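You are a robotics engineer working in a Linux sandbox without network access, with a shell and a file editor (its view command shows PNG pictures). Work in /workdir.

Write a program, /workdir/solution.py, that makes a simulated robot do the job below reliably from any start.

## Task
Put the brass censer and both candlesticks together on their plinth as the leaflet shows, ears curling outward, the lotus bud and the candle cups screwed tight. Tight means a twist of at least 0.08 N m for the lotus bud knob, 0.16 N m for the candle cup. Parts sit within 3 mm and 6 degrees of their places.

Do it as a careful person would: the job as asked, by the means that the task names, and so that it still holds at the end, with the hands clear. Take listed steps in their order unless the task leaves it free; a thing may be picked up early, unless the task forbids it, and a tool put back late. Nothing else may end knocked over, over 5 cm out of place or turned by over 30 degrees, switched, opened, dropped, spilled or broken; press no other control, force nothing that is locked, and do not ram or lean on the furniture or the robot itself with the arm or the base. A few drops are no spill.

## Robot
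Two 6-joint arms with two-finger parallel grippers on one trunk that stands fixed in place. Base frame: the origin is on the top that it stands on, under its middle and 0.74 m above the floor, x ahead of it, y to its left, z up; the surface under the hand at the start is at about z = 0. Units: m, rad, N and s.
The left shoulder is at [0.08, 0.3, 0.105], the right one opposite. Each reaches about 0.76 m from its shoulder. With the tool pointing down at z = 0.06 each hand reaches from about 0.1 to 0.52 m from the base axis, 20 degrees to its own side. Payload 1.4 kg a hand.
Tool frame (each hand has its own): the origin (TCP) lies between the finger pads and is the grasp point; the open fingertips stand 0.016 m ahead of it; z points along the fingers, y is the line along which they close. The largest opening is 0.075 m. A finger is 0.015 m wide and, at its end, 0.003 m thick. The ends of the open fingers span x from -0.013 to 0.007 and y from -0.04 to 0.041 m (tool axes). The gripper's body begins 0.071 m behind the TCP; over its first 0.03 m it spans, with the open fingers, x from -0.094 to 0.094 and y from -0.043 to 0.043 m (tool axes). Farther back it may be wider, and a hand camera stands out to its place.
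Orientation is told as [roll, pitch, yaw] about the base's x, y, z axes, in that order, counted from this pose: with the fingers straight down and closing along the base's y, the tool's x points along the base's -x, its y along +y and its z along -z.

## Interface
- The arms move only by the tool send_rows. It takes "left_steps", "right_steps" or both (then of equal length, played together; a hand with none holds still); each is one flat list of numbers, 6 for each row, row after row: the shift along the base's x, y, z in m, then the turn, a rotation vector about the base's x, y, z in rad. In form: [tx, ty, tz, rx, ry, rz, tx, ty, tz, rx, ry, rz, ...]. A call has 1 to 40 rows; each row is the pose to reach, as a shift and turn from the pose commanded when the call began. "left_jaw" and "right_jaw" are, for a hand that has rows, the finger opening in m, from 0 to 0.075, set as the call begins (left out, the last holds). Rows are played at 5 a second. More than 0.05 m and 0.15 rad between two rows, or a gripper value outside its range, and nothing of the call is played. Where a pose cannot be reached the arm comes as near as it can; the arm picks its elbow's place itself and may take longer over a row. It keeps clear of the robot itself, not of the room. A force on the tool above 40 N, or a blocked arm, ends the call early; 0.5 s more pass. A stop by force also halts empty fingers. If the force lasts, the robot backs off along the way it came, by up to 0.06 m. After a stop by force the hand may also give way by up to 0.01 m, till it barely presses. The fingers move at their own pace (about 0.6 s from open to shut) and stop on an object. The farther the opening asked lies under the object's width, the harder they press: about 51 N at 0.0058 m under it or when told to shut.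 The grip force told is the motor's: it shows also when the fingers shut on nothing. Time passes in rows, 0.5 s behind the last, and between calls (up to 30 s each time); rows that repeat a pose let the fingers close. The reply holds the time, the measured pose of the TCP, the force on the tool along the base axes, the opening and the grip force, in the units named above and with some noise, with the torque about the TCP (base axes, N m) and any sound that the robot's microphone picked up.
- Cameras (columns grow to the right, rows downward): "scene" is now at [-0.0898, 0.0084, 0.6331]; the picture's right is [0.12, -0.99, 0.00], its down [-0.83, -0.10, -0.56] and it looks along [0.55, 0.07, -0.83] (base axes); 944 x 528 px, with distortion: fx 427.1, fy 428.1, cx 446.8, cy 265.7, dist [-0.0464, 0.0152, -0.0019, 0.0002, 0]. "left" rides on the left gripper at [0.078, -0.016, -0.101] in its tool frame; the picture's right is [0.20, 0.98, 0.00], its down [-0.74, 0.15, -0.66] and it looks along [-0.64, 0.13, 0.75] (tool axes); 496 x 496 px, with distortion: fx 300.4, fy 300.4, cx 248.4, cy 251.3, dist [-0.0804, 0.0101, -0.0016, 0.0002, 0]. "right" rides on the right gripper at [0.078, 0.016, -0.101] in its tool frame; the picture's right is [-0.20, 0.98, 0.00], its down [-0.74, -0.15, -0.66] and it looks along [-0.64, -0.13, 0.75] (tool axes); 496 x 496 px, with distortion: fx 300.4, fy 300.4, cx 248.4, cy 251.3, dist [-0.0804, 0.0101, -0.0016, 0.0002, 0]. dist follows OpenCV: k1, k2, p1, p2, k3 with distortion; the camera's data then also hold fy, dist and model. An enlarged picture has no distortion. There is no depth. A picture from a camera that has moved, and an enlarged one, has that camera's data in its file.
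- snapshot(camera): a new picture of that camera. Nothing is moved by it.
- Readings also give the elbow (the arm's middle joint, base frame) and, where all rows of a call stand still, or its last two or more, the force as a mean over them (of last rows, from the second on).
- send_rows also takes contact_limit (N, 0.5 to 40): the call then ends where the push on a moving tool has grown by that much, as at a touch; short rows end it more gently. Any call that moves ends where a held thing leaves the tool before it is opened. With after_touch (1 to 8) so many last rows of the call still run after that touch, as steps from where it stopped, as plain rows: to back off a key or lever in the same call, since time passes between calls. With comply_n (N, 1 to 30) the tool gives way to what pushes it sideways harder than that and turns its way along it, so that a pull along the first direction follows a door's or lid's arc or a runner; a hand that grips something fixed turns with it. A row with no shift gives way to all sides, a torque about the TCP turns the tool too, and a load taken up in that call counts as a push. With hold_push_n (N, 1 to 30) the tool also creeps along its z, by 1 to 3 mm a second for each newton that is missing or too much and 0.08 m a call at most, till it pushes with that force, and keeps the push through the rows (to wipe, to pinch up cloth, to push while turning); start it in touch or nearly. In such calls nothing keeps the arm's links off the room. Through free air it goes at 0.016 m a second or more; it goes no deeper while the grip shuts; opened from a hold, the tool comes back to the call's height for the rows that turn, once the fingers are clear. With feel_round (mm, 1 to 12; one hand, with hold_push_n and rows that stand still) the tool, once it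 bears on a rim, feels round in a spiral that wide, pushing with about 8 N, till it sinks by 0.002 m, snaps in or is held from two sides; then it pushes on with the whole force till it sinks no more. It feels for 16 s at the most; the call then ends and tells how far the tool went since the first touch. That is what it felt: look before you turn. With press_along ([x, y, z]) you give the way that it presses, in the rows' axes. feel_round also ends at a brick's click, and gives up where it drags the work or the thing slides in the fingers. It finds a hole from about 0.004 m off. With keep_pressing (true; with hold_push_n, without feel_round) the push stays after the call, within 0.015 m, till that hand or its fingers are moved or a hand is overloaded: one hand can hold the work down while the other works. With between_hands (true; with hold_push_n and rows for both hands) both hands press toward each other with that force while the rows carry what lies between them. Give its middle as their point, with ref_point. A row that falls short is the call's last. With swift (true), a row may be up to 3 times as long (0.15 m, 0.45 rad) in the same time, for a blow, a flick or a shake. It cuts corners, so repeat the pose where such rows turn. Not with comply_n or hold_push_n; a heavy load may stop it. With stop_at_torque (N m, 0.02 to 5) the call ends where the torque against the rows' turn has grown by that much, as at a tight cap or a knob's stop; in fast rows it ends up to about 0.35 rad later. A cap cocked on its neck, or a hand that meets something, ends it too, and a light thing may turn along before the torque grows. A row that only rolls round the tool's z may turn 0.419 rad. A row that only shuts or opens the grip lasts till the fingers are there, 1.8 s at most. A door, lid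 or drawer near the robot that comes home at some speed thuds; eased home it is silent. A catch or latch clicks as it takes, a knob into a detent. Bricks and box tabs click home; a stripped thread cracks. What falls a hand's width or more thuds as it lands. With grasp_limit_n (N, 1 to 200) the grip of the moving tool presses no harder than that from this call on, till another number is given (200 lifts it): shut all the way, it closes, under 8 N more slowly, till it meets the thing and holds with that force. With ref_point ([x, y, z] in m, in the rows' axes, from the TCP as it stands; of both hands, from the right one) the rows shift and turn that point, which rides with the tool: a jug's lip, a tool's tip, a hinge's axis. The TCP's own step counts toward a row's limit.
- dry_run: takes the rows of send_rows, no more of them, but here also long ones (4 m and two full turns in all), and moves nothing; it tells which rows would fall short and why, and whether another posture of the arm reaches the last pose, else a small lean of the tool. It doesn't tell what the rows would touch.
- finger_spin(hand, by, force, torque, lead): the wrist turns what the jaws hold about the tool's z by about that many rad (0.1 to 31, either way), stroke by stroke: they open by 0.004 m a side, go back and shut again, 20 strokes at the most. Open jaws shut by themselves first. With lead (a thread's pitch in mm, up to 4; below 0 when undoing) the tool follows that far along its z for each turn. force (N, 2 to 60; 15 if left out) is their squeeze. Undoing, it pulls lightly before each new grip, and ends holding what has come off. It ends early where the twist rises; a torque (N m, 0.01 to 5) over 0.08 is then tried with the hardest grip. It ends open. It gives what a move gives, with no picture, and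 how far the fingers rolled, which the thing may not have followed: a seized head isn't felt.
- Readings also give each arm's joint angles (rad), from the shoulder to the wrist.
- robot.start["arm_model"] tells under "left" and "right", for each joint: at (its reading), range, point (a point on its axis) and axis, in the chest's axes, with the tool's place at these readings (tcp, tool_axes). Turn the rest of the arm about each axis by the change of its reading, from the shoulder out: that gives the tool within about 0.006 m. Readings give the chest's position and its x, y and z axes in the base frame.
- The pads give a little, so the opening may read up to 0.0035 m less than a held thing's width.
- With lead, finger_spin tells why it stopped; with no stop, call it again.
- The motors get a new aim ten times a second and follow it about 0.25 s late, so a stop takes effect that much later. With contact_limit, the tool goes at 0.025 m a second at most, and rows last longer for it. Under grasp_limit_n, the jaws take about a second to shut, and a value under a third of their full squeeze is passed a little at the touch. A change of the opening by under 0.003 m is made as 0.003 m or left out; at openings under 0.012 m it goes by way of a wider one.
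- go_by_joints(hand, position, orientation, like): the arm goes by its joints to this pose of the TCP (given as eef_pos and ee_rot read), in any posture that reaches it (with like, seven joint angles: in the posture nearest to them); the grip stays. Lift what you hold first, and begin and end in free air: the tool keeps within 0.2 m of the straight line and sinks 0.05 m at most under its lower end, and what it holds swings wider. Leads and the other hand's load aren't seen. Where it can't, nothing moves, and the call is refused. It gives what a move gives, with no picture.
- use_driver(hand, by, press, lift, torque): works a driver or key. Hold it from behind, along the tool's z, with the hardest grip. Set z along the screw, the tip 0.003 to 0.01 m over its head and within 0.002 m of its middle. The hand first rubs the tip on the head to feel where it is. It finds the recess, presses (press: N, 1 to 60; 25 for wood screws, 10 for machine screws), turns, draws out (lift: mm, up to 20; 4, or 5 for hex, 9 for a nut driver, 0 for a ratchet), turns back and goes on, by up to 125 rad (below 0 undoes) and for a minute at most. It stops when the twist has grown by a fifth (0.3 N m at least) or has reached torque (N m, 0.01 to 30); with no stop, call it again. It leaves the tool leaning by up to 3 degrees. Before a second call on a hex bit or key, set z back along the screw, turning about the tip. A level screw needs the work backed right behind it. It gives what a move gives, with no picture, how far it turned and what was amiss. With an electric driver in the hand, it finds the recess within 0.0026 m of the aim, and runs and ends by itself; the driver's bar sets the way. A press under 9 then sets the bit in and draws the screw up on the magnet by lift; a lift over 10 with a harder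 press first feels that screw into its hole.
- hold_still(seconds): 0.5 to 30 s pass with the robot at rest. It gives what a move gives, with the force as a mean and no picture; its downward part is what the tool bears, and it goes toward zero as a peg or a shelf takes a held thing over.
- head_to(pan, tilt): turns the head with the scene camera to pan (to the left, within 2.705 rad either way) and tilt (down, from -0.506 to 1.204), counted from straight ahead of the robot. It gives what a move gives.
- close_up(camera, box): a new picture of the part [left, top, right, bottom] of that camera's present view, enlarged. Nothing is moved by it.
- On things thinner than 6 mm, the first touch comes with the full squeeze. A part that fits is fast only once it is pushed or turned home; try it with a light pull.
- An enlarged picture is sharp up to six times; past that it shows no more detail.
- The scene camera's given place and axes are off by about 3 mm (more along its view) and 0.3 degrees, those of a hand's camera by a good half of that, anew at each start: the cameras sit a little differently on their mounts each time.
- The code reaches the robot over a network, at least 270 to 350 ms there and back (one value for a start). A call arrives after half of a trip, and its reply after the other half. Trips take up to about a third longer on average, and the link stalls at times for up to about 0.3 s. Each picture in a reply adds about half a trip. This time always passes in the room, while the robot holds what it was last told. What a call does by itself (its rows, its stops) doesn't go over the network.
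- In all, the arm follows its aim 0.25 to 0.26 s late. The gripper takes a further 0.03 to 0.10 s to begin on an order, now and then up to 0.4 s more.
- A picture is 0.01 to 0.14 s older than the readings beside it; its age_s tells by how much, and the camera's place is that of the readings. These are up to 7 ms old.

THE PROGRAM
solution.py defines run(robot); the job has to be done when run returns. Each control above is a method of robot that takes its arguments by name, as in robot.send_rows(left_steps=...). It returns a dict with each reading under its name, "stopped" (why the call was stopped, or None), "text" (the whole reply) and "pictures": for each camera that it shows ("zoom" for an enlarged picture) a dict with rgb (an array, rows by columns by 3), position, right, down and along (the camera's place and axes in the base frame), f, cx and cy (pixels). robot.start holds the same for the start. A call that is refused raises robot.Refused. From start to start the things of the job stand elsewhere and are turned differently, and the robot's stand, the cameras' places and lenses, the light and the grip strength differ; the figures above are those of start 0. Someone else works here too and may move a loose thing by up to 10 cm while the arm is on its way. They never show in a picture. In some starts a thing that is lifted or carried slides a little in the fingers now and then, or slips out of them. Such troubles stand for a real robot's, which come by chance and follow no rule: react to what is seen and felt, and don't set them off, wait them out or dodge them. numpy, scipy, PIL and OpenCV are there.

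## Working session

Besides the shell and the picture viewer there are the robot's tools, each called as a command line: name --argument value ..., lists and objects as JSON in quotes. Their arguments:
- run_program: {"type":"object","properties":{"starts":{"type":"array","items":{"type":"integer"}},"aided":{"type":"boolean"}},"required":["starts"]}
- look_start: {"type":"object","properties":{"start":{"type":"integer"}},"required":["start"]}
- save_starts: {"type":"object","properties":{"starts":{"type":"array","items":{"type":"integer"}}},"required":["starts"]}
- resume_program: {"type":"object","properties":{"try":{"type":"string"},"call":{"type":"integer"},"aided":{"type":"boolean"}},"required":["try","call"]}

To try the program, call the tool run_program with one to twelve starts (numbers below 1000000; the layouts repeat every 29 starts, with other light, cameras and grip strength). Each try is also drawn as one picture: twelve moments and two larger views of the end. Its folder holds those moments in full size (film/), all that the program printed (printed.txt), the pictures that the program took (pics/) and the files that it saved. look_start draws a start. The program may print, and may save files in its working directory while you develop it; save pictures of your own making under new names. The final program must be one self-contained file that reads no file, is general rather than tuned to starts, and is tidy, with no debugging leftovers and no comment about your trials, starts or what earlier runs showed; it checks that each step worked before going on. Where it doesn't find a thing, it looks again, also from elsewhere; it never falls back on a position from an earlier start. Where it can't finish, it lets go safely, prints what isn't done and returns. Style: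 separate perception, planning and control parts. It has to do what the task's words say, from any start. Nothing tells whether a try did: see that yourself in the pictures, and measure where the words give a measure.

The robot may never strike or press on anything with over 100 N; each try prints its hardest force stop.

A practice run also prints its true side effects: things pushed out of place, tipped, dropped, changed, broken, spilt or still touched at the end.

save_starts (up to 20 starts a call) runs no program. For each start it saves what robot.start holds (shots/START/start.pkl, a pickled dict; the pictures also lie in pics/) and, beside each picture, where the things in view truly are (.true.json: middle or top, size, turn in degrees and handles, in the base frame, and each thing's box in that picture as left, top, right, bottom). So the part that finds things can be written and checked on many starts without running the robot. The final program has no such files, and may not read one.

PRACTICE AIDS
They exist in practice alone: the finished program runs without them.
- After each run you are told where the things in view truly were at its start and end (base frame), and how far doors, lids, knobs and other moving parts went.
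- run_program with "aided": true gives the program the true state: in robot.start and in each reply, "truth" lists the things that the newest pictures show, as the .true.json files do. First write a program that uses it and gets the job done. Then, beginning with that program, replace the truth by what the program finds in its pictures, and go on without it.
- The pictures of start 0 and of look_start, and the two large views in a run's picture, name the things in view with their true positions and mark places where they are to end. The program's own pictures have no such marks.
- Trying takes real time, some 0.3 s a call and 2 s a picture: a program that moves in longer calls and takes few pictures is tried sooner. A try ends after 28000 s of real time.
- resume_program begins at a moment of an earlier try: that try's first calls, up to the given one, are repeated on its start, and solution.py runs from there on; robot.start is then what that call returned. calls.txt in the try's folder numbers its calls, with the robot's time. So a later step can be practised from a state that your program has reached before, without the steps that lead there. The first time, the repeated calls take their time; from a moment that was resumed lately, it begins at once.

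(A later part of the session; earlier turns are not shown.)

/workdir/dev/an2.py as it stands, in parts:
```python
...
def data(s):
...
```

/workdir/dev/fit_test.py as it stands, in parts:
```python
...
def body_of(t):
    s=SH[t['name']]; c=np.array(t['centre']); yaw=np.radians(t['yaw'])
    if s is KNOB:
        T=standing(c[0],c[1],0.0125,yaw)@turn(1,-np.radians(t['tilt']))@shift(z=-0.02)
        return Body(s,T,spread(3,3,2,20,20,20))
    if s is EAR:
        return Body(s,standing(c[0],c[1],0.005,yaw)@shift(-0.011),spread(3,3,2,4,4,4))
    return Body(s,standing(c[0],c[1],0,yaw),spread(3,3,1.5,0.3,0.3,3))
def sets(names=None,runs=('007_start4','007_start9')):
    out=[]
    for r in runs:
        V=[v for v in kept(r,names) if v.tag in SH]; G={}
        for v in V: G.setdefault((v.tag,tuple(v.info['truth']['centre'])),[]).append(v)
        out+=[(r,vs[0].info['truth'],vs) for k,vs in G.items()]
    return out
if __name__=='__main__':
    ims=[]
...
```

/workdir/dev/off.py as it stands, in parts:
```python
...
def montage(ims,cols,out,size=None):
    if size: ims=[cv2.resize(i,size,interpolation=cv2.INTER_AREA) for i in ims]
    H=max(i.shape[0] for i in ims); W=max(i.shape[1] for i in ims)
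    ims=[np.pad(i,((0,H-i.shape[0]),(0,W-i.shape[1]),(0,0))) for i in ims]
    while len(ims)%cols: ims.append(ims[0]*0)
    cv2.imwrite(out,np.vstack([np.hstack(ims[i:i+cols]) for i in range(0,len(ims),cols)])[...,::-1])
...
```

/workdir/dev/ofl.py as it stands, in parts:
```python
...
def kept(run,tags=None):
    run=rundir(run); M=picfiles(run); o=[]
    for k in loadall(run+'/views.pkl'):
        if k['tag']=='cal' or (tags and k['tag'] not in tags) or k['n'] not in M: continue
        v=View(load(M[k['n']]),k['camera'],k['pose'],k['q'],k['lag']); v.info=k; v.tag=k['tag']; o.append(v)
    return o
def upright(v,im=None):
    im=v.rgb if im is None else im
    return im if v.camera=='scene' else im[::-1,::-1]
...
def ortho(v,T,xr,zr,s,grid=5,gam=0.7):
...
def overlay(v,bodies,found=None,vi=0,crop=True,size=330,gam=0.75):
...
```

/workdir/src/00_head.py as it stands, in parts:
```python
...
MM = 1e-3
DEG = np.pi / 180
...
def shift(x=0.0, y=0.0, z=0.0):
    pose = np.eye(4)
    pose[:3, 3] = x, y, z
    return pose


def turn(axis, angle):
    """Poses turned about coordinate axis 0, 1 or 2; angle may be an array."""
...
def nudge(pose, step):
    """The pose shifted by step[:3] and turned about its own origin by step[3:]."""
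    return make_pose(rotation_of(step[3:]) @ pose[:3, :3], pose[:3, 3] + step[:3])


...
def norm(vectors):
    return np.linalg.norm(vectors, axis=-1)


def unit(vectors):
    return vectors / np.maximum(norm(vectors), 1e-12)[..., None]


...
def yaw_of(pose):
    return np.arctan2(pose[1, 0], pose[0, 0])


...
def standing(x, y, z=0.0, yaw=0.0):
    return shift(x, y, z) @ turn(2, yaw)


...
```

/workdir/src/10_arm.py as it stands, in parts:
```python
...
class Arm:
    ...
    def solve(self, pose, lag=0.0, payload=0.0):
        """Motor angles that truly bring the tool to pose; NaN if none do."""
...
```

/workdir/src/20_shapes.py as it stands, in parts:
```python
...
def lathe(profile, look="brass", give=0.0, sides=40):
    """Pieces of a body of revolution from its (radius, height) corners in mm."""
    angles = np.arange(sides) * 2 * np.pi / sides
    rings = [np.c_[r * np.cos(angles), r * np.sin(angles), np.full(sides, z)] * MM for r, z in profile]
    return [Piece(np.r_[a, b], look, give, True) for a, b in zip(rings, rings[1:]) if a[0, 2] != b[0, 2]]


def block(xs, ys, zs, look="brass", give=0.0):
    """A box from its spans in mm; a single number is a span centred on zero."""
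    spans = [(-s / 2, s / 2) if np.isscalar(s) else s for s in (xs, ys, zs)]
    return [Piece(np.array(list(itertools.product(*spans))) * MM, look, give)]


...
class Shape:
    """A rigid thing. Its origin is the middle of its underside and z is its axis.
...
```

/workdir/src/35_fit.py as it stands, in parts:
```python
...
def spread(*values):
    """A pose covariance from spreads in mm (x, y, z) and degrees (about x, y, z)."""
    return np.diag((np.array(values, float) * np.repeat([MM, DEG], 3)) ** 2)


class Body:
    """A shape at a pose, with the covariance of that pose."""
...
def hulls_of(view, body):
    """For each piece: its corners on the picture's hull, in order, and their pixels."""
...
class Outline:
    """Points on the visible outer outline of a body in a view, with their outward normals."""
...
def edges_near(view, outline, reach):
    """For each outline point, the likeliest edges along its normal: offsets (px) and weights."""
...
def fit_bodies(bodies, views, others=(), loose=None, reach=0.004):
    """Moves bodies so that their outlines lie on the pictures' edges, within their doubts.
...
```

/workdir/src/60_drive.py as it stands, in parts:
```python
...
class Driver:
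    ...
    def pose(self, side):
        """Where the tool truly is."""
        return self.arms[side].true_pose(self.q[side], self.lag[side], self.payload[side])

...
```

View /tmp/a.png

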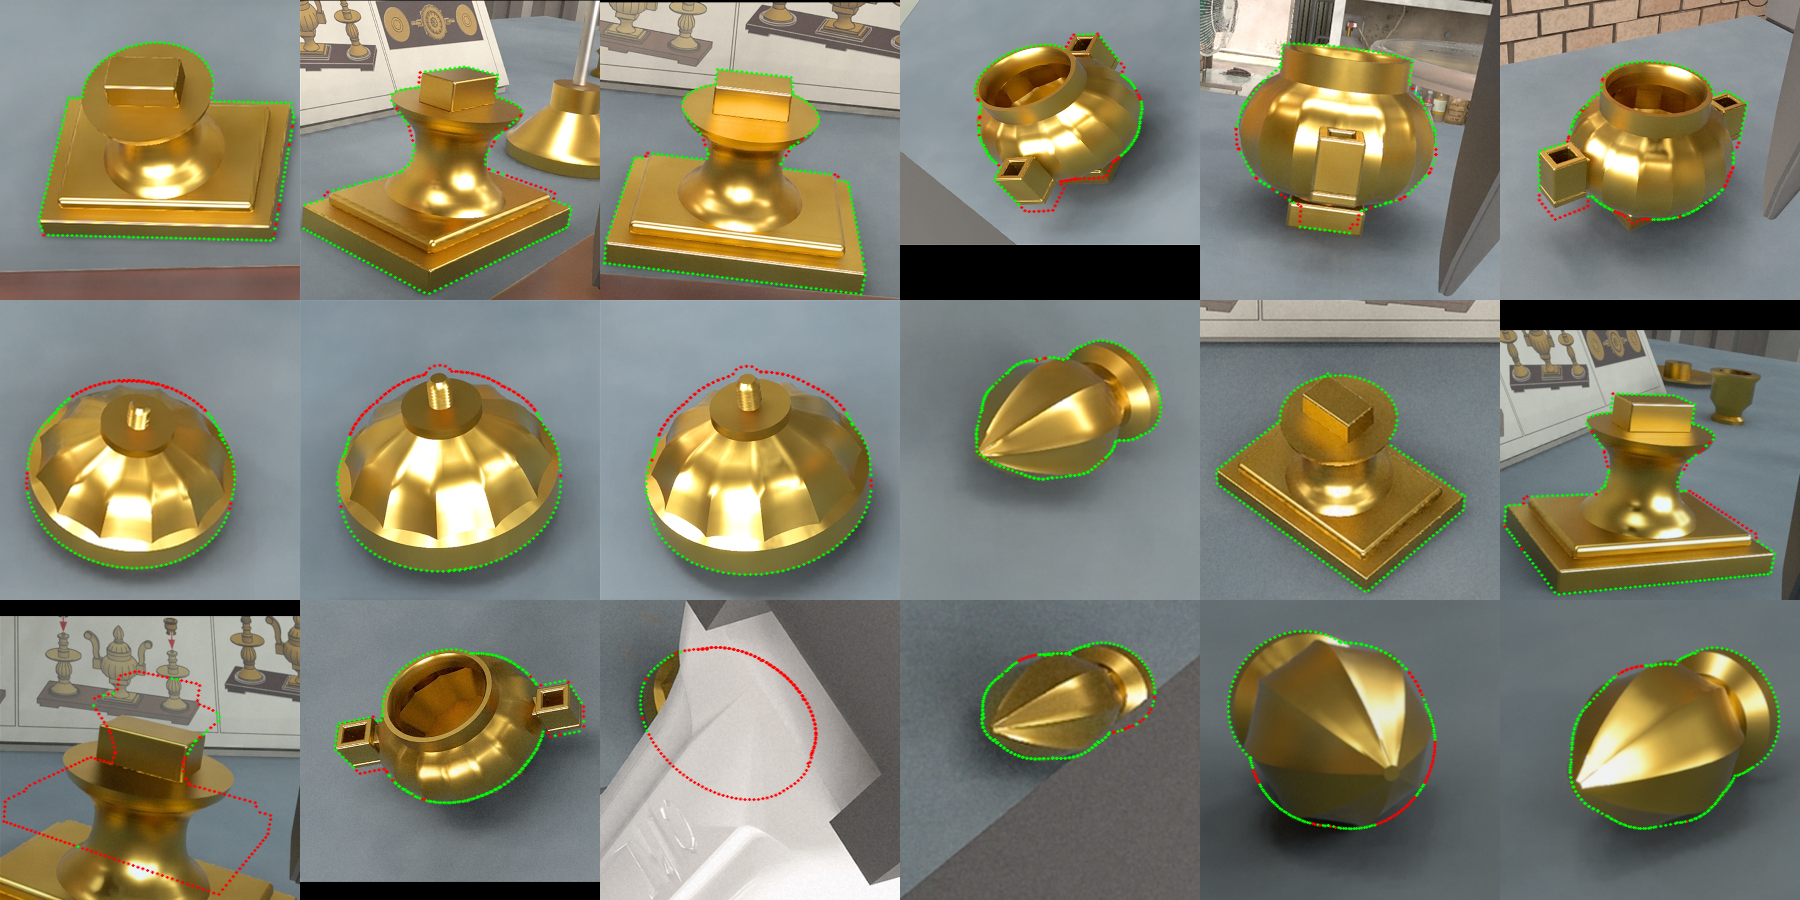

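```bash
cd /workdir && cat > dev/refine.py <<'EOF'
exec(open('/workdir/dev/fit_test.py').read().split("if __name__")[0])
import re
from scipy.optimize import least_squares
def sdist(view,body,E):
    best=np.full(len(E),1e9)
    for pc,(o,P) in zip(body.shape.pieces,hulls_of(view,body)):
        if len(P)<3: continue
        S=np.roll(P,-1,0)-P; k=norm(S)>1e-6; P=P[k]; S=S[k]; N=unit(S)[:,::-1]*[1,-1]; N*=np.sign(((P-P.mean(0))*N).sum(1))[:,None]
        best=np.minimum(best,(E@N.T-(P*N).sum(1)).max(1))
    return best
def refine(tmpl,groups,iters=3,sig=1.5,show=True):
    """tmpl: expression with {name=value} or {name}; groups: list of (Body, views, others)"""
    names={}
    for m in re.finditer(r'\{(\w+)=(-?[\d.]+)\}',tmpl): names[m[1]]=float(m[2])
    expr=re.sub(r'\{(\w+)(=-?[\d.]+)?\}',r'{\1}',tmpl); K=list(names); x0=np.array([names[k] for k in K]); x=x0.copy()
    mk=lambda x: Shape('x',eval(expr.format(**dict(zip(K,map(float,x))))))
    doubts=[g[0].doubt.copy() for g in groups]; P0=[g[0].pose.copy() for g in groups]
    for it in range(iters):
        s=mk(x); data=[]; ims=[]
        for g,D,p0 in zip(groups,doubts,P0):
            b,vs=g[:2]; oth=g[2] if len(g)>2 else ()
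            b.shape=s; b.doubt=D; b.pose=p0
            for v in vs: v.pose=getattr(v,'pose0',v.pose); v.pose0=v.pose
            found,_=fit_bodies([b],vs,oth,loose=[spread(.5,.5,.5,.1,.1,.1)]*len(vs))
            for i,v in enumerate(vs):
                if (i,0) not in found or found[i,0][1].mean()<0.3: continue
                o=Outline(v,b,oth); R=int(max(3,(2.0,1.2,0.7,0.5,0.5)[it]*MM*o.scale)); off,w=edges_near(v,o,R)
                w=w*np.exp(-0.5*(off/R*1.2)**2); j=w.argmax(1); a=np.arange(len(j)); k=w[a,j]>0.15
                data.append((b,v,(o.pixels+off[a,j][:,None]*o.normals)[k],o.scale,o.give[k])); ims.append(overlay(v,[b],found,i,size=300))
        def res(x,d,dp=np.zeros(6)):
            b,v,E,sc,give=d
            return sdist(v,Body(x,nudge(b.pose,dp)),E)/sc/MM/np.hypot(0.12+0.3e3/sc,give*10)
        for _ in range(3):
            s=mk(x); S=[mk(x+0.05*e) for e in np.eye(len(x))]; n=len(x); A=np.eye(n)/sig**2; bb=(x-x0)/sig**2; allr=[]
            for d in data:
                dp=d[0].__dict__.setdefault('dps',{}).get((it,id(d[1])),np.zeros(6))
                r=res(s,d,dp); J=np.array([(res(q,d,dp)-r)/0.05 for q in S]).T; st=np.repeat([MM,DEG],3)*0.02
                Jp=np.array([(res(s,d,dp+e*st)-r)/0.02 for e in np.eye(6)]).T; w=1/(1+r**2/2)*min(1,60/len(r))
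                pr=np.eye(6)/np.array([.3,.3,.3,.2,.2,.3])**2; H=Jp.T@(Jp*w[:,None])+pr; C=Jp.T@(J*w[:,None]); gp=Jp.T@(w*r)+pr@(dp/st*0.02)
                A+=J.T@(J*w[:,None])-C.T@np.linalg.solve(H,C); bb+=J.T@(w*r)-C.T@np.linalg.solve(H,gp); d[0].dps[it,id(d[1])]=dp-np.linalg.solve(H,gp)*st/0.02; allr.append(r)
            x=x-np.linalg.solve(A,bb)
    print('rms',np.sqrt(np.median(np.concatenate(allr)**2)).round(2),' '.join(f'{k}={v:.1f}({e:.1f})' for k,v,e in zip(K,x,np.sqrt(np.diag(np.linalg.inv(A))))))
    print(expr.format(**{k:('%g'%round(v,1)) for k,v in zip(K,x)})); print([round(g[0].pose[2,3]*1000,1) for g in groups])
    return ims
def G(name): return [(body_of(t),vs) for r,t,vs in sets([name])]
EOF
cat > /tmp/r.py <<'EOF'
exec(open('/workdir/dev/refine.py').read())
ims=[]
ims+=refine("lathe([({a=12.3}, 0), ({a}, {h1=3}), ({b=8.3}, {h2=6}), ({b}, {h3=16}), ({c=11.3}, {h4=19}), ({b}, {h5=22}), ({b}, {h6=32}), ({a2=12.3}, {h7=35}), ({a2}, 38)])",G('plain neck'))[:2]
ims+=refine("lathe([({a=11.3}, 0), ({a}, {h1=3}), ({b=9}, {h2=5}), ({b2=9}, {h3=8}), ({c=14.3}, {h4=14}), ({c2=14.3}, {h5=29}), ({d=17}, {h6=32}), ({d}, 34)])",G('candle cup'))[-3:-1]
ims+=refine("lathe([({a=13.5}, 0), ({a}, {h1=3}), ({b=10}, {h2=6})]) + lathe([({b}, {h2}), ({r1=17}, 12), ({r2=18.5}, 18), ({r25=17.5}, 24), ({r3=15}, 31), ({r4=9.5}, {h4=42})], give=0.03)+ lathe([({r4}, {h4}),({r4}, {h45=44.5}), ({c=12}, {h5=47}), ({c}, 50)])",G('fluted stem'))[1:3]
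ims+=refine("lathe([({a=28.5}, 0), ({a}, {h1=8})]) + lathe([({r0=28}, {h1}), ({r1=26}, 15), ({r2=22}, 22), ({r3=16}, 28), ({r4=10}, 32)], give=0.02) + lathe([({r5=10}, 32), ({r5}, {h2=35})]) + lathe([(3, {h2}), (3, 42), (2,43)])",G('censer lid'),4,3)[:3]
ims+=refine('block({fx=32}, {fy=30}, (0, {fz=10})) + lathe([({r0=20}, {fz}), ({r05=30}, 15), ({r1=36}, 20), ({r2=43}, 31), ({r3=44}, 38), ({r4=42}, 47), ({r5=35}, 58), ({r6=27.5}, 66)], give=0.02) + lathe([({n=27.5}, 66), ({n}, 75)]) + block((43, {sx=61.5}), {sy=16}, ({z0=27}, {z1=52})) + block((-{sx}, -43), {sy}, ({z0}, {z1}))',G('censer bowl'),4,3)[:3]
ims+=refine('block(80, 56, (0, {a=8})) + block({bx=66}, {by=44}, ({a}, {b=13})) + lathe([({r0=20}, {b}), ({r1=13}, 22), ({r2=12}, 28), ({r3=15}, 36), ({r4=22}, {h=44}), ({r4}, {h2=45})]) + block({tx=24}, {ty=14}, ({h2}, 55))',G('censer stand'),4,3)[:3]
ims+=refine('lathe([({a=10.5}, 0), ({a}, {h1=3}), ({b=7}, {h2=6}), ({b}, 9)]) + lathe([({b}, 9), ({r1=11.5}, 14), ({r2=12.5}, 19), ({r3=10.5}, 27), ({r4=5}, 35), ({r5=1}, 40)], give=0.04)',G('lotus bud knob'),4)[-3:]
ims+=refine('lathe([({a=29}, 0), ({a}, {h1=6}), ({r1=20}, 15),({b=11}, {h2=25}), ({b2=11}, {h3=36})]) + lathe([({rr=3}, {h3}), ({rr}, 147), (2, 148)], "steel")',G('candlestick foot'),4)[:3]
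ims+=refine('lathe([({r0=12}, 0), ({a=40}, {h1=3}), ({a}, {h2=5}), ({b=11.5}, {h2}), ({b}, 16)])',G('drip pan'),4,3)[:3]
montage(ims,6,'/tmp/a.png')
EOF
time python3 /tmp/r.py
```

```text
rms 0.1 a=12.5(0.0) h1=3.0(0.1) b=8.5(0.0) h2=5.7(0.7) h3=16.2(0.3) c=11.5(0.0) h4=19.0(0.0) h5=21.8(0.4) h6=32.0(0.3) a2=12.5(0.0) h7=34.9(0.1)
lathe([(12.5, 0), (12.5, 3), (8.5, 5.7), (8.5, 16.2), (11.5, 19), (8.5, 21.8), (8.5, 32), (12.5, 34.9), (12.5, 38)])
[np.float64(1.0), np.float64(1.1), np.float64(1.7)]
rms 0.31 a=11.4(0.0) h1=3.0(0.1) b=9.1(0.6) h2=5.0(1.5) b2=8.9(0.4) h3=8.6(0.5) c=13.3(0.1) h4=13.4(0.1) c2=13.6(0.1) h5=27.7(0.3) d=16.9(0.0) h6=31.9(0.1)
lathe([(11.4, 0), (11.4, 3), (9.1, 5), (8.9, 8.6), (13.3, 13.4), (13.6, 27.7), (16.9, 31.9), (16.9, 34)])
[np.float64(0.8), np.float64(1.2), np.float64(2.0)]
rms 0.42 a=13.5(0.0) h1=3.0(0.1) b=10.2(1.1) h2=5.8(1.1) r1=16.5(0.1) r2=17.8(0.1) r25=17.4(0.1) r3=14.6(0.1) r4=9.4(0.1) h4=40.8(0.4) h45=44.4(0.3) c=12.0(0.0) h5=47.0(0.1)
lathe([(13.5, 0), (13.5, 3), (10.2, 5.8)]) + lathe([(10.2, 5.8), (16.5, 12), (17.8, 18), (17.4, 24), (14.6, 31), (9.4, 40.8)], give=0.03)+ lathe([(9.4, 40.8),(9.4, 44.4), (12, 47), (12, 50)])
[np.float64(1.0), np.float64(-0.1), np.float64(0.5)]
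rms 0.53 a=28.3(0.1) h1=9.3(0.2) r0=28.7(0.1) r1=25.4(0.3) r2=23.5(0.1) r3=17.7(0.1) r4=10.0(3.0) r5=10.1(0.9) h2=35.0(0.9)
lathe([(28.3, 0), (28.3, 9.3)]) + lathe([(28.7, 9.3), (25.4, 15), (23.5, 22), (17.7, 28), (10, 32)], give=0.02) + lathe([(10.1, 32), (10.1, 35)]) + lathe([(3, 35), (3, 42), (2,43)])
[np.float64(-0.6), np.float64(0.3)]
rms 0.5 fx=37.2(0.4) fy=31.1(0.2) fz=10.2(1.0) r0=20.8(1.4) r05=27.1(0.5) r1=35.8(0.1) r2=42.4(0.1) r3=43.5(0.1) r4=42.6(0.1) r5=35.4(0.1) r6=23.6(0.8) n=27.9(0.1) sx=61.4(0.1) sy=15.7(0.1) z0=28.2(0.1) z1=51.5(0.1)
block(37.2, 31.1, (0, 10.2)) + lathe([(20.8, 10.2), (27.1, 15), (35.8, 20), (42.4, 31), (43.5, 38), (42.6, 47), (35.4, 58), (23.6, 66)], give=0.02) + lathe([(27.9, 66), (27.9, 75)]) + block((43, 61.4), 15.7, (28.2, 51.5)) + block((-61.4, -43), 15.7, (28.2, 51.5))
[np.float64(1.8), np.float64(0.7)]
rms 0.32 a=7.4(0.1) bx=66.8(0.3) by=44.6(0.4) b=12.4(0.1) r0=20.4(0.8) r1=13.3(0.2) r2=12.0(0.1) r3=13.9(0.1) r4=21.8(0.1) h=43.0(0.1) h2=45.1(0.1) tx=23.8(0.2) ty=13.2(0.3)
block(80, 56, (0, 7.4)) + block(66.8, 44.6, (7.4, 12.4)) + lathe([(20.4, 12.4), (13.3, 22), (12, 28), (13.9, 36), (21.8, 43), (21.8, 45.1)]) + block(23.8, 13.2, (45.1, 55))
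[np.float64(-0.1), np.float64(0.8)]
rms 0.44 a=10.4(0.0) h1=3.1(0.3) b=7.0(1.5) h2=6.0(1.5) r1=11.2(0.1) r2=11.7(0.1) r3=10.1(0.1) r4=5.0(0.1) r5=0.9(0.3)
lathe([(10.4, 0), (10.4, 3.1), (7, 6), (7, 9)]) + lathe([(7, 9), (11.2, 14), (11.7, 19), (10.1, 27), (5, 35), (0.9, 40)], give=0.04)
[np.float64(11.1), np.float64(12.3)]
rms 0.3 a=29.2(0.0) h1=6.2(0.1) r1=20.0(0.2) b=11.4(0.2) h2=24.5(0.3) b2=11.3(0.1) h3=35.5(0.1) rr=2.9(0.0)
lathe([(29.2, 0), (29.2, 6.2), (20, 15),(11.4, 24.5), (11.3, 35.5)]) + lathe([(2.9, 35.5), (2.9, 147), (2, 148)], "steel")
[np.float64(1.5), np.float64(0.5), np.float64(0.4), np.float64(1.3)]
rms 0.23 r0=12.0(3.0) a=40.0(0.0) h1=3.3(0.2) h2=5.0(0.2) b=11.5(3.0)
lathe([(12, 0), (40, 3.3), (40, 5), (11.5, 5), (11.5, 16)])
[np.float64(0.1), np.float64(1.7), np.float64(1.9), np.float64(2.0)]
real	0m9.297s
user	0m9.378s
sys	0m0.096s
```

View /tmp/a.png

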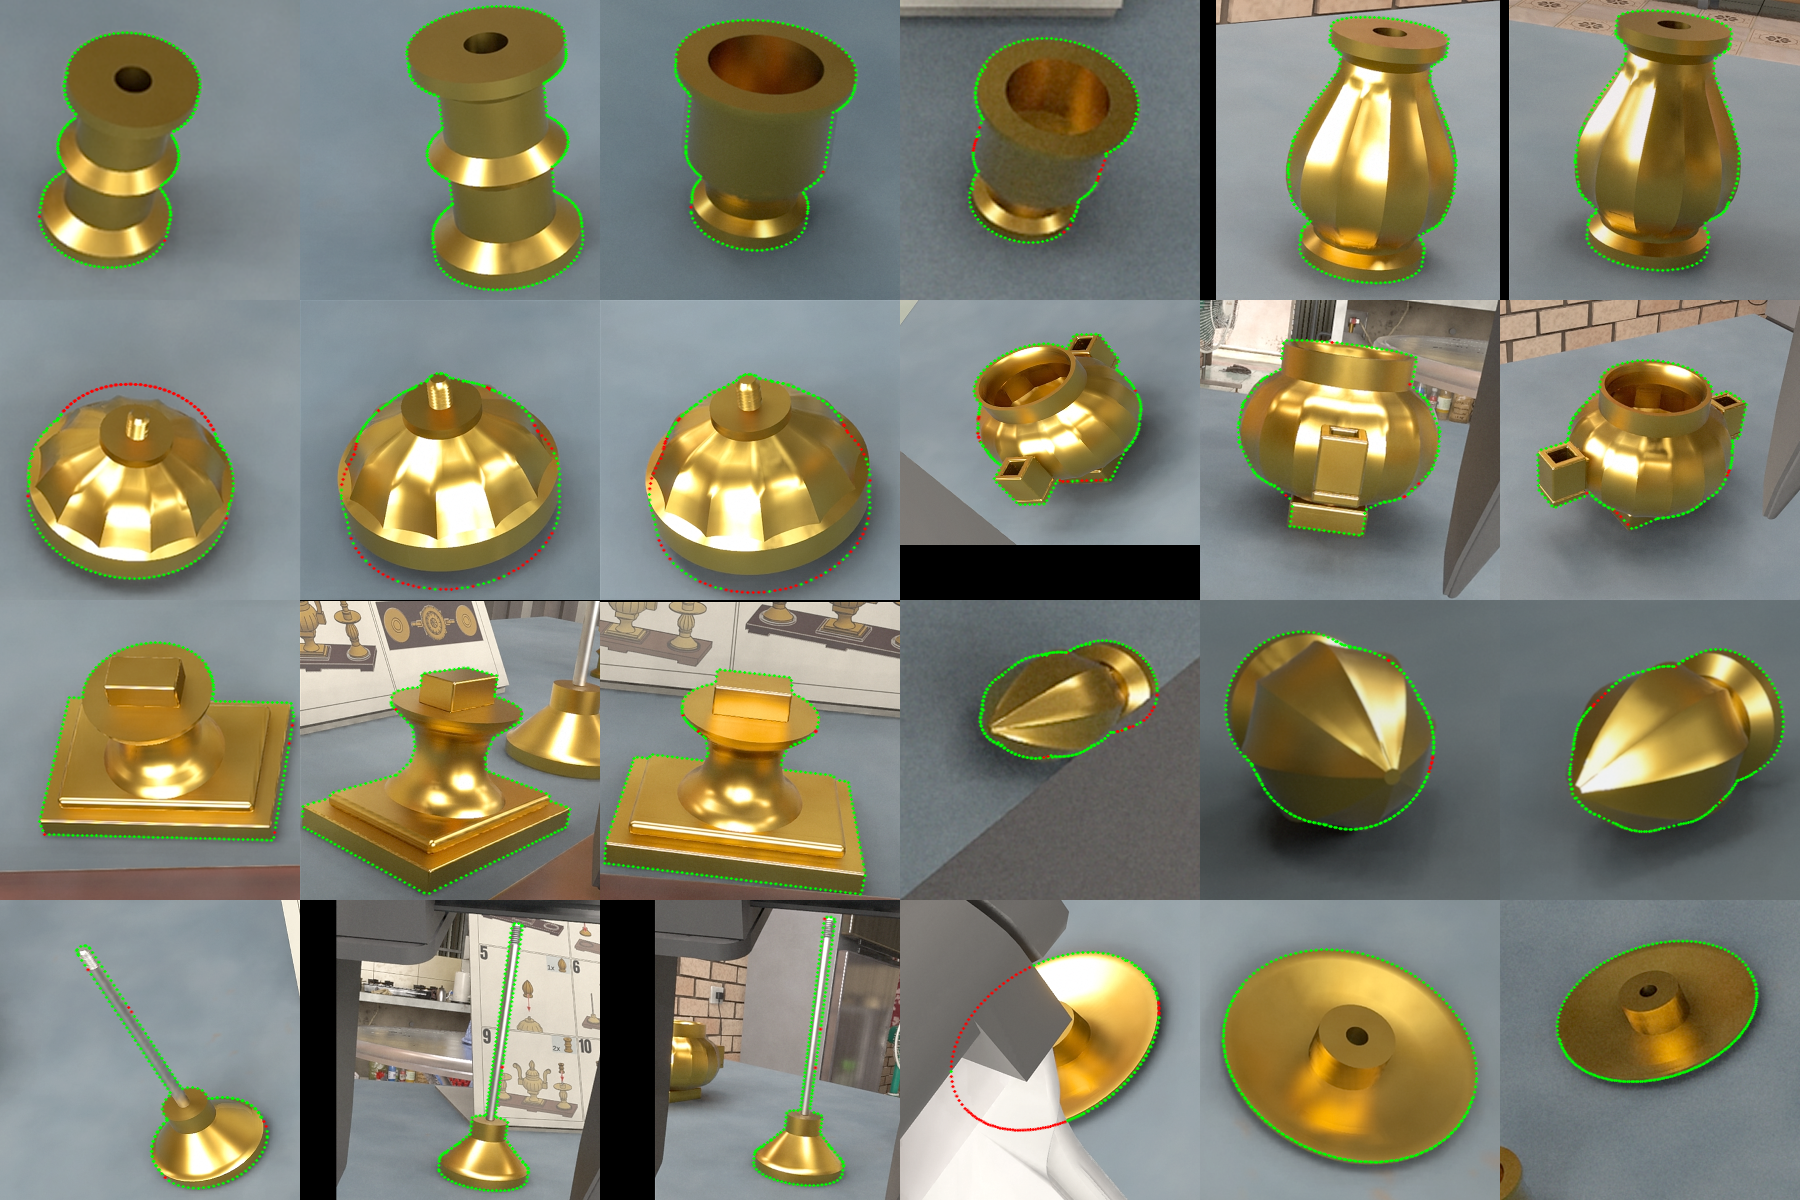

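```bash
cd /workdir && cat > /tmp/r.py <<'EOF'
exec(open('/workdir/dev/refine.py').read())
ims=[]
g=G('censer lid')[:1]; g[0][0].doubt=spread(3,3,0.5,.2,.2,3); g[0][0].pose[2,3]=0.0005
ims+=refine("lathe([(23,0),(23,{h0=8}),({a=28.5}, {h0}), ({a}, {h1=14})]) + lathe([({r0=28}, {h1}), ({r1=25}, 20), ({r2=20}, 26), ({r3=15}, 30), (10, 32)], give=0.02) + lathe([(10, 32), (10, 35)]) + lathe([(3, 35), (3, 42), (2,43)])",g,4,3)[:3]
V=kept('007_start4',['censer ear'])+kept('007_start9',['censer ear'])
for v in V:
    b=body_of(v.info['truth']); ims.append(overlay(v,[b],size=300))
montage(ims,6,'/tmp/a.png')
EOF
time python3 /tmp/r.py
```

```text
rms 0.25 h0=6.5(0.1) a=28.4(0.1) h1=14.6(0.1) r0=28.6(0.1) r1=24.6(0.1) r2=19.3(0.1) r3=14.9(0.4)
lathe([(23,0),(23,6.5),(28.4, 6.5), (28.4, 14.6)]) + lathe([(28.6, 14.6), (24.6, 20), (19.3, 26), (14.9, 30), (10, 32)], give=0.02) + lathe([(10, 32), (10, 35)]) + lathe([(3, 35), (3, 42), (2,43)])
[np.float64(0.5)]
real	0m1.142s
user	0m1.270s
sys	0m0.068s
```

View /tmp/a.png

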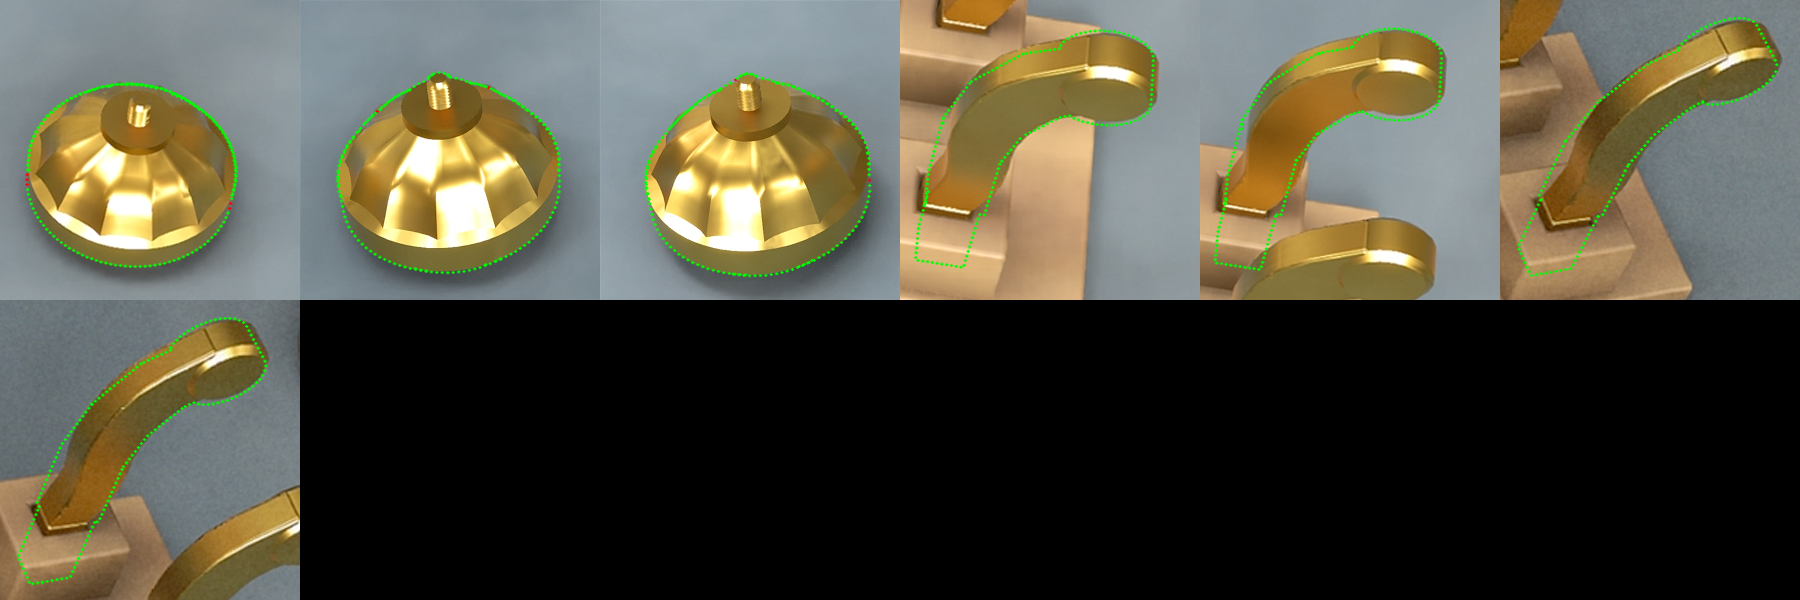

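```bash
cd /workdir && cat > /tmp/r.py <<'EOF'
exec(open('/workdir/dev/refine.py').read())
ims=[]
for r in('007_start4','007_start9'):
    V=kept(r,['altar plinth']); t=V[0].info['truth']; print(t,[v.camera for v in V])
    for v in V:
        if v.camera=='scene' : ims.append((255*(v.rgb/255.)**0.7).astype(np.uint8))
        else: ims.append(np.pad((255*(upright(v)/255.)**0.7).astype(np.uint8),((0,27),(0,448),(0,0))))
montage([ims[i] for i in (0,1,2,4,7,8)],2,'/tmp/a.png')
EOF
time python3 /tmp/r.py
```

```text
{'name': 'altar plinth', 'centre': [0.31, 0.167, 0.013], 'size': [0.36, 0.11, 0.025], 'yaw': -88.0, 'tilt': 0, 'foot_top_z': [0.0, 0.025]} ['scene', 'scene', 'scene', 'scene']
{'name': 'altar plinth', 'centre': [0.272, 0.0, 0.013], 'size': [0.36, 0.11, 0.025], 'yaw': -90.0, 'tilt': 0, 'foot_top_z': [0.0, 0.025]} ['scene', 'scene', 'scene', 'scene']Traceback (most recent call last):
  File "/tmp/r.py", line 8, in <module>
    montage([ims[i] for i in (0,1,2,4,7,8)],2,'/tmp/a.png')
             ~~~^^^
IndexError: list index out of range

real	0m0.493s
user	0m0.636s
sys	0m0.056s
```

View /tmp/a.png

```text
The path /tmp/a.png does not exist. Please provide a valid path.
```

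```bash
cd /workdir && sed -i 's/(0,1,2,4,7,8)/(0,1,2,4,6,7)/' /tmp/r.py && python3 /tmp/r.py >/dev/null
```

```text
(no output)
```

View /tmp/a.png

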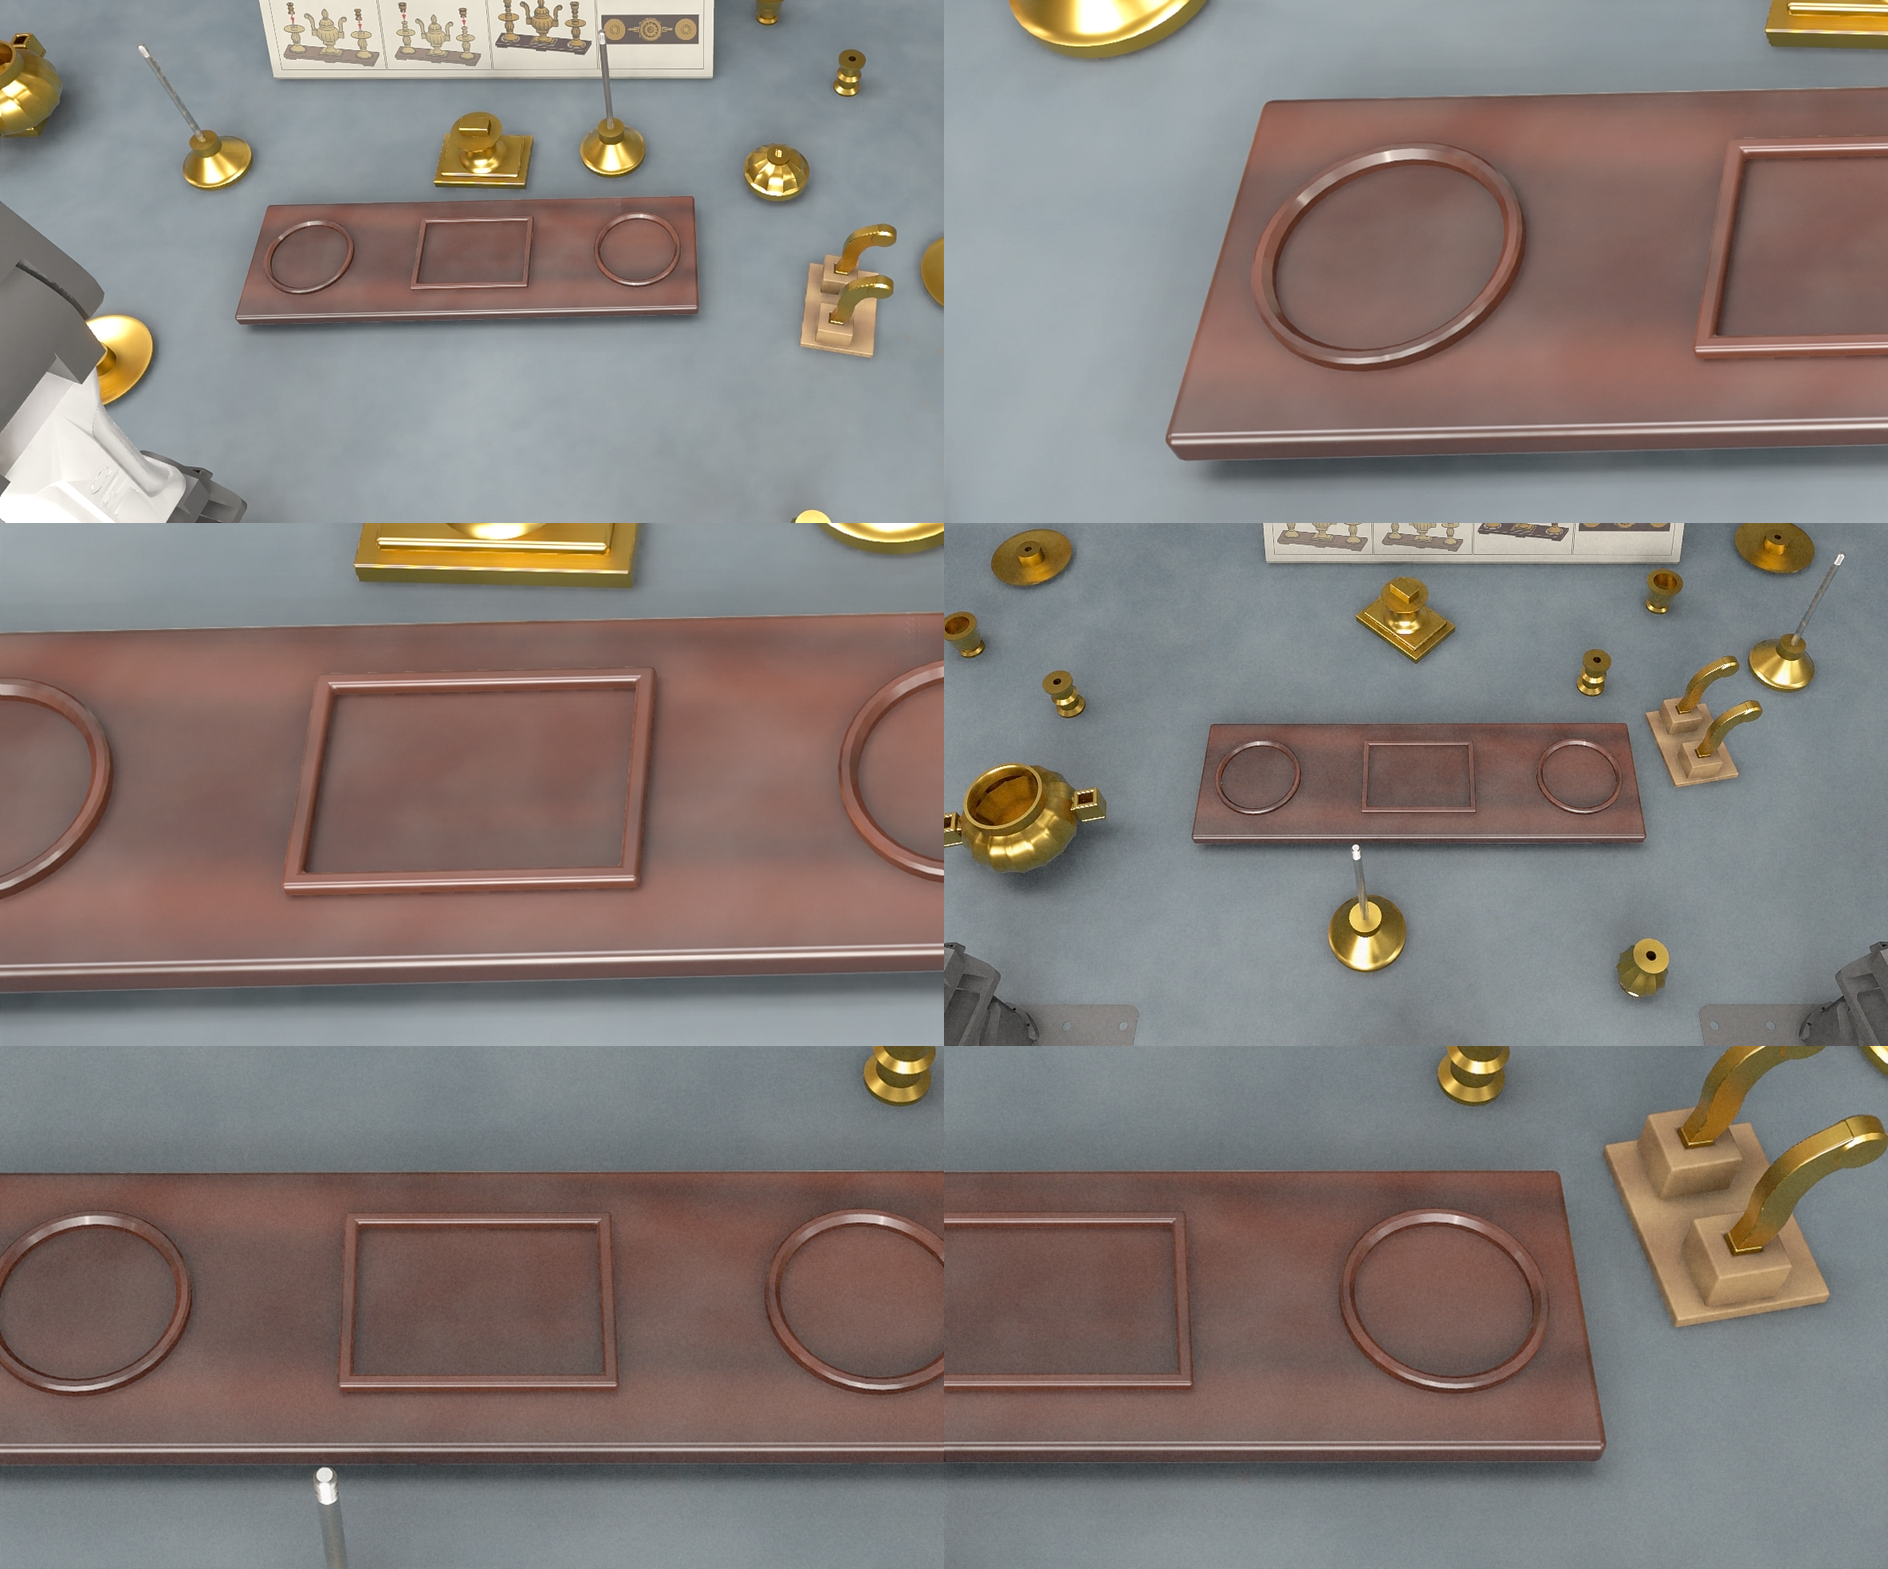

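```bash
cd /workdir && cat > /tmp/r.py <<'EOF'
exec(open('/workdir/dev/refine.py').read())
g=[]
for r in('007_start4','007_start9'):
    V=kept(r,['altar plinth']); t=V[0].info['truth']
    g.append((Body(PLINTH,standing(*t['centre'][:2],0,np.radians(t['yaw'])),spread(3,3,1,.1,.1,1)),V))
ims=refine("block({a=360},{b=110},({z0=9.5},{z1=20.5}),'wood')+block({a}-3,{b}-3,({z0}-1.5,{z1}+1.5),'wood')".replace('{z1=20.5}','20.5').replace('{z1}','20.5'),g,3,3)
out=[]
for b,V in g:
    print(b.pose[:3,3],np.degrees(yaw_of(b.pose)))
    for v,x in zip(V[1:],(-135,0,135)):
        out.append(ortho(v,b.pose@shift(x*MM,0,0.025)@turn(0,-np.pi/2),(-52,52),(-60,60),5.5,5))
montage(out,3,'/tmp/a.png')
EOF
time python3 /tmp/r.py
```

```text
rms 0.29 a=359.8(0.2) b=108.3(0.2) z0=8.4(0.3)
block(359.8,108.3,(8.4,20.5),'wood')+block(359.8-3,108.3-3,(8.4-1.5,20.5+1.5),'wood')
[np.float64(-3.6), np.float64(-2.6)]
[ 0.3142  0.168  -0.0036] -88.2947890578372
[ 0.2754 -0.0014 -0.0026] -89.93224509531628
real	0m1.363s
user	0m1.723s
sys	0m0.124s
```

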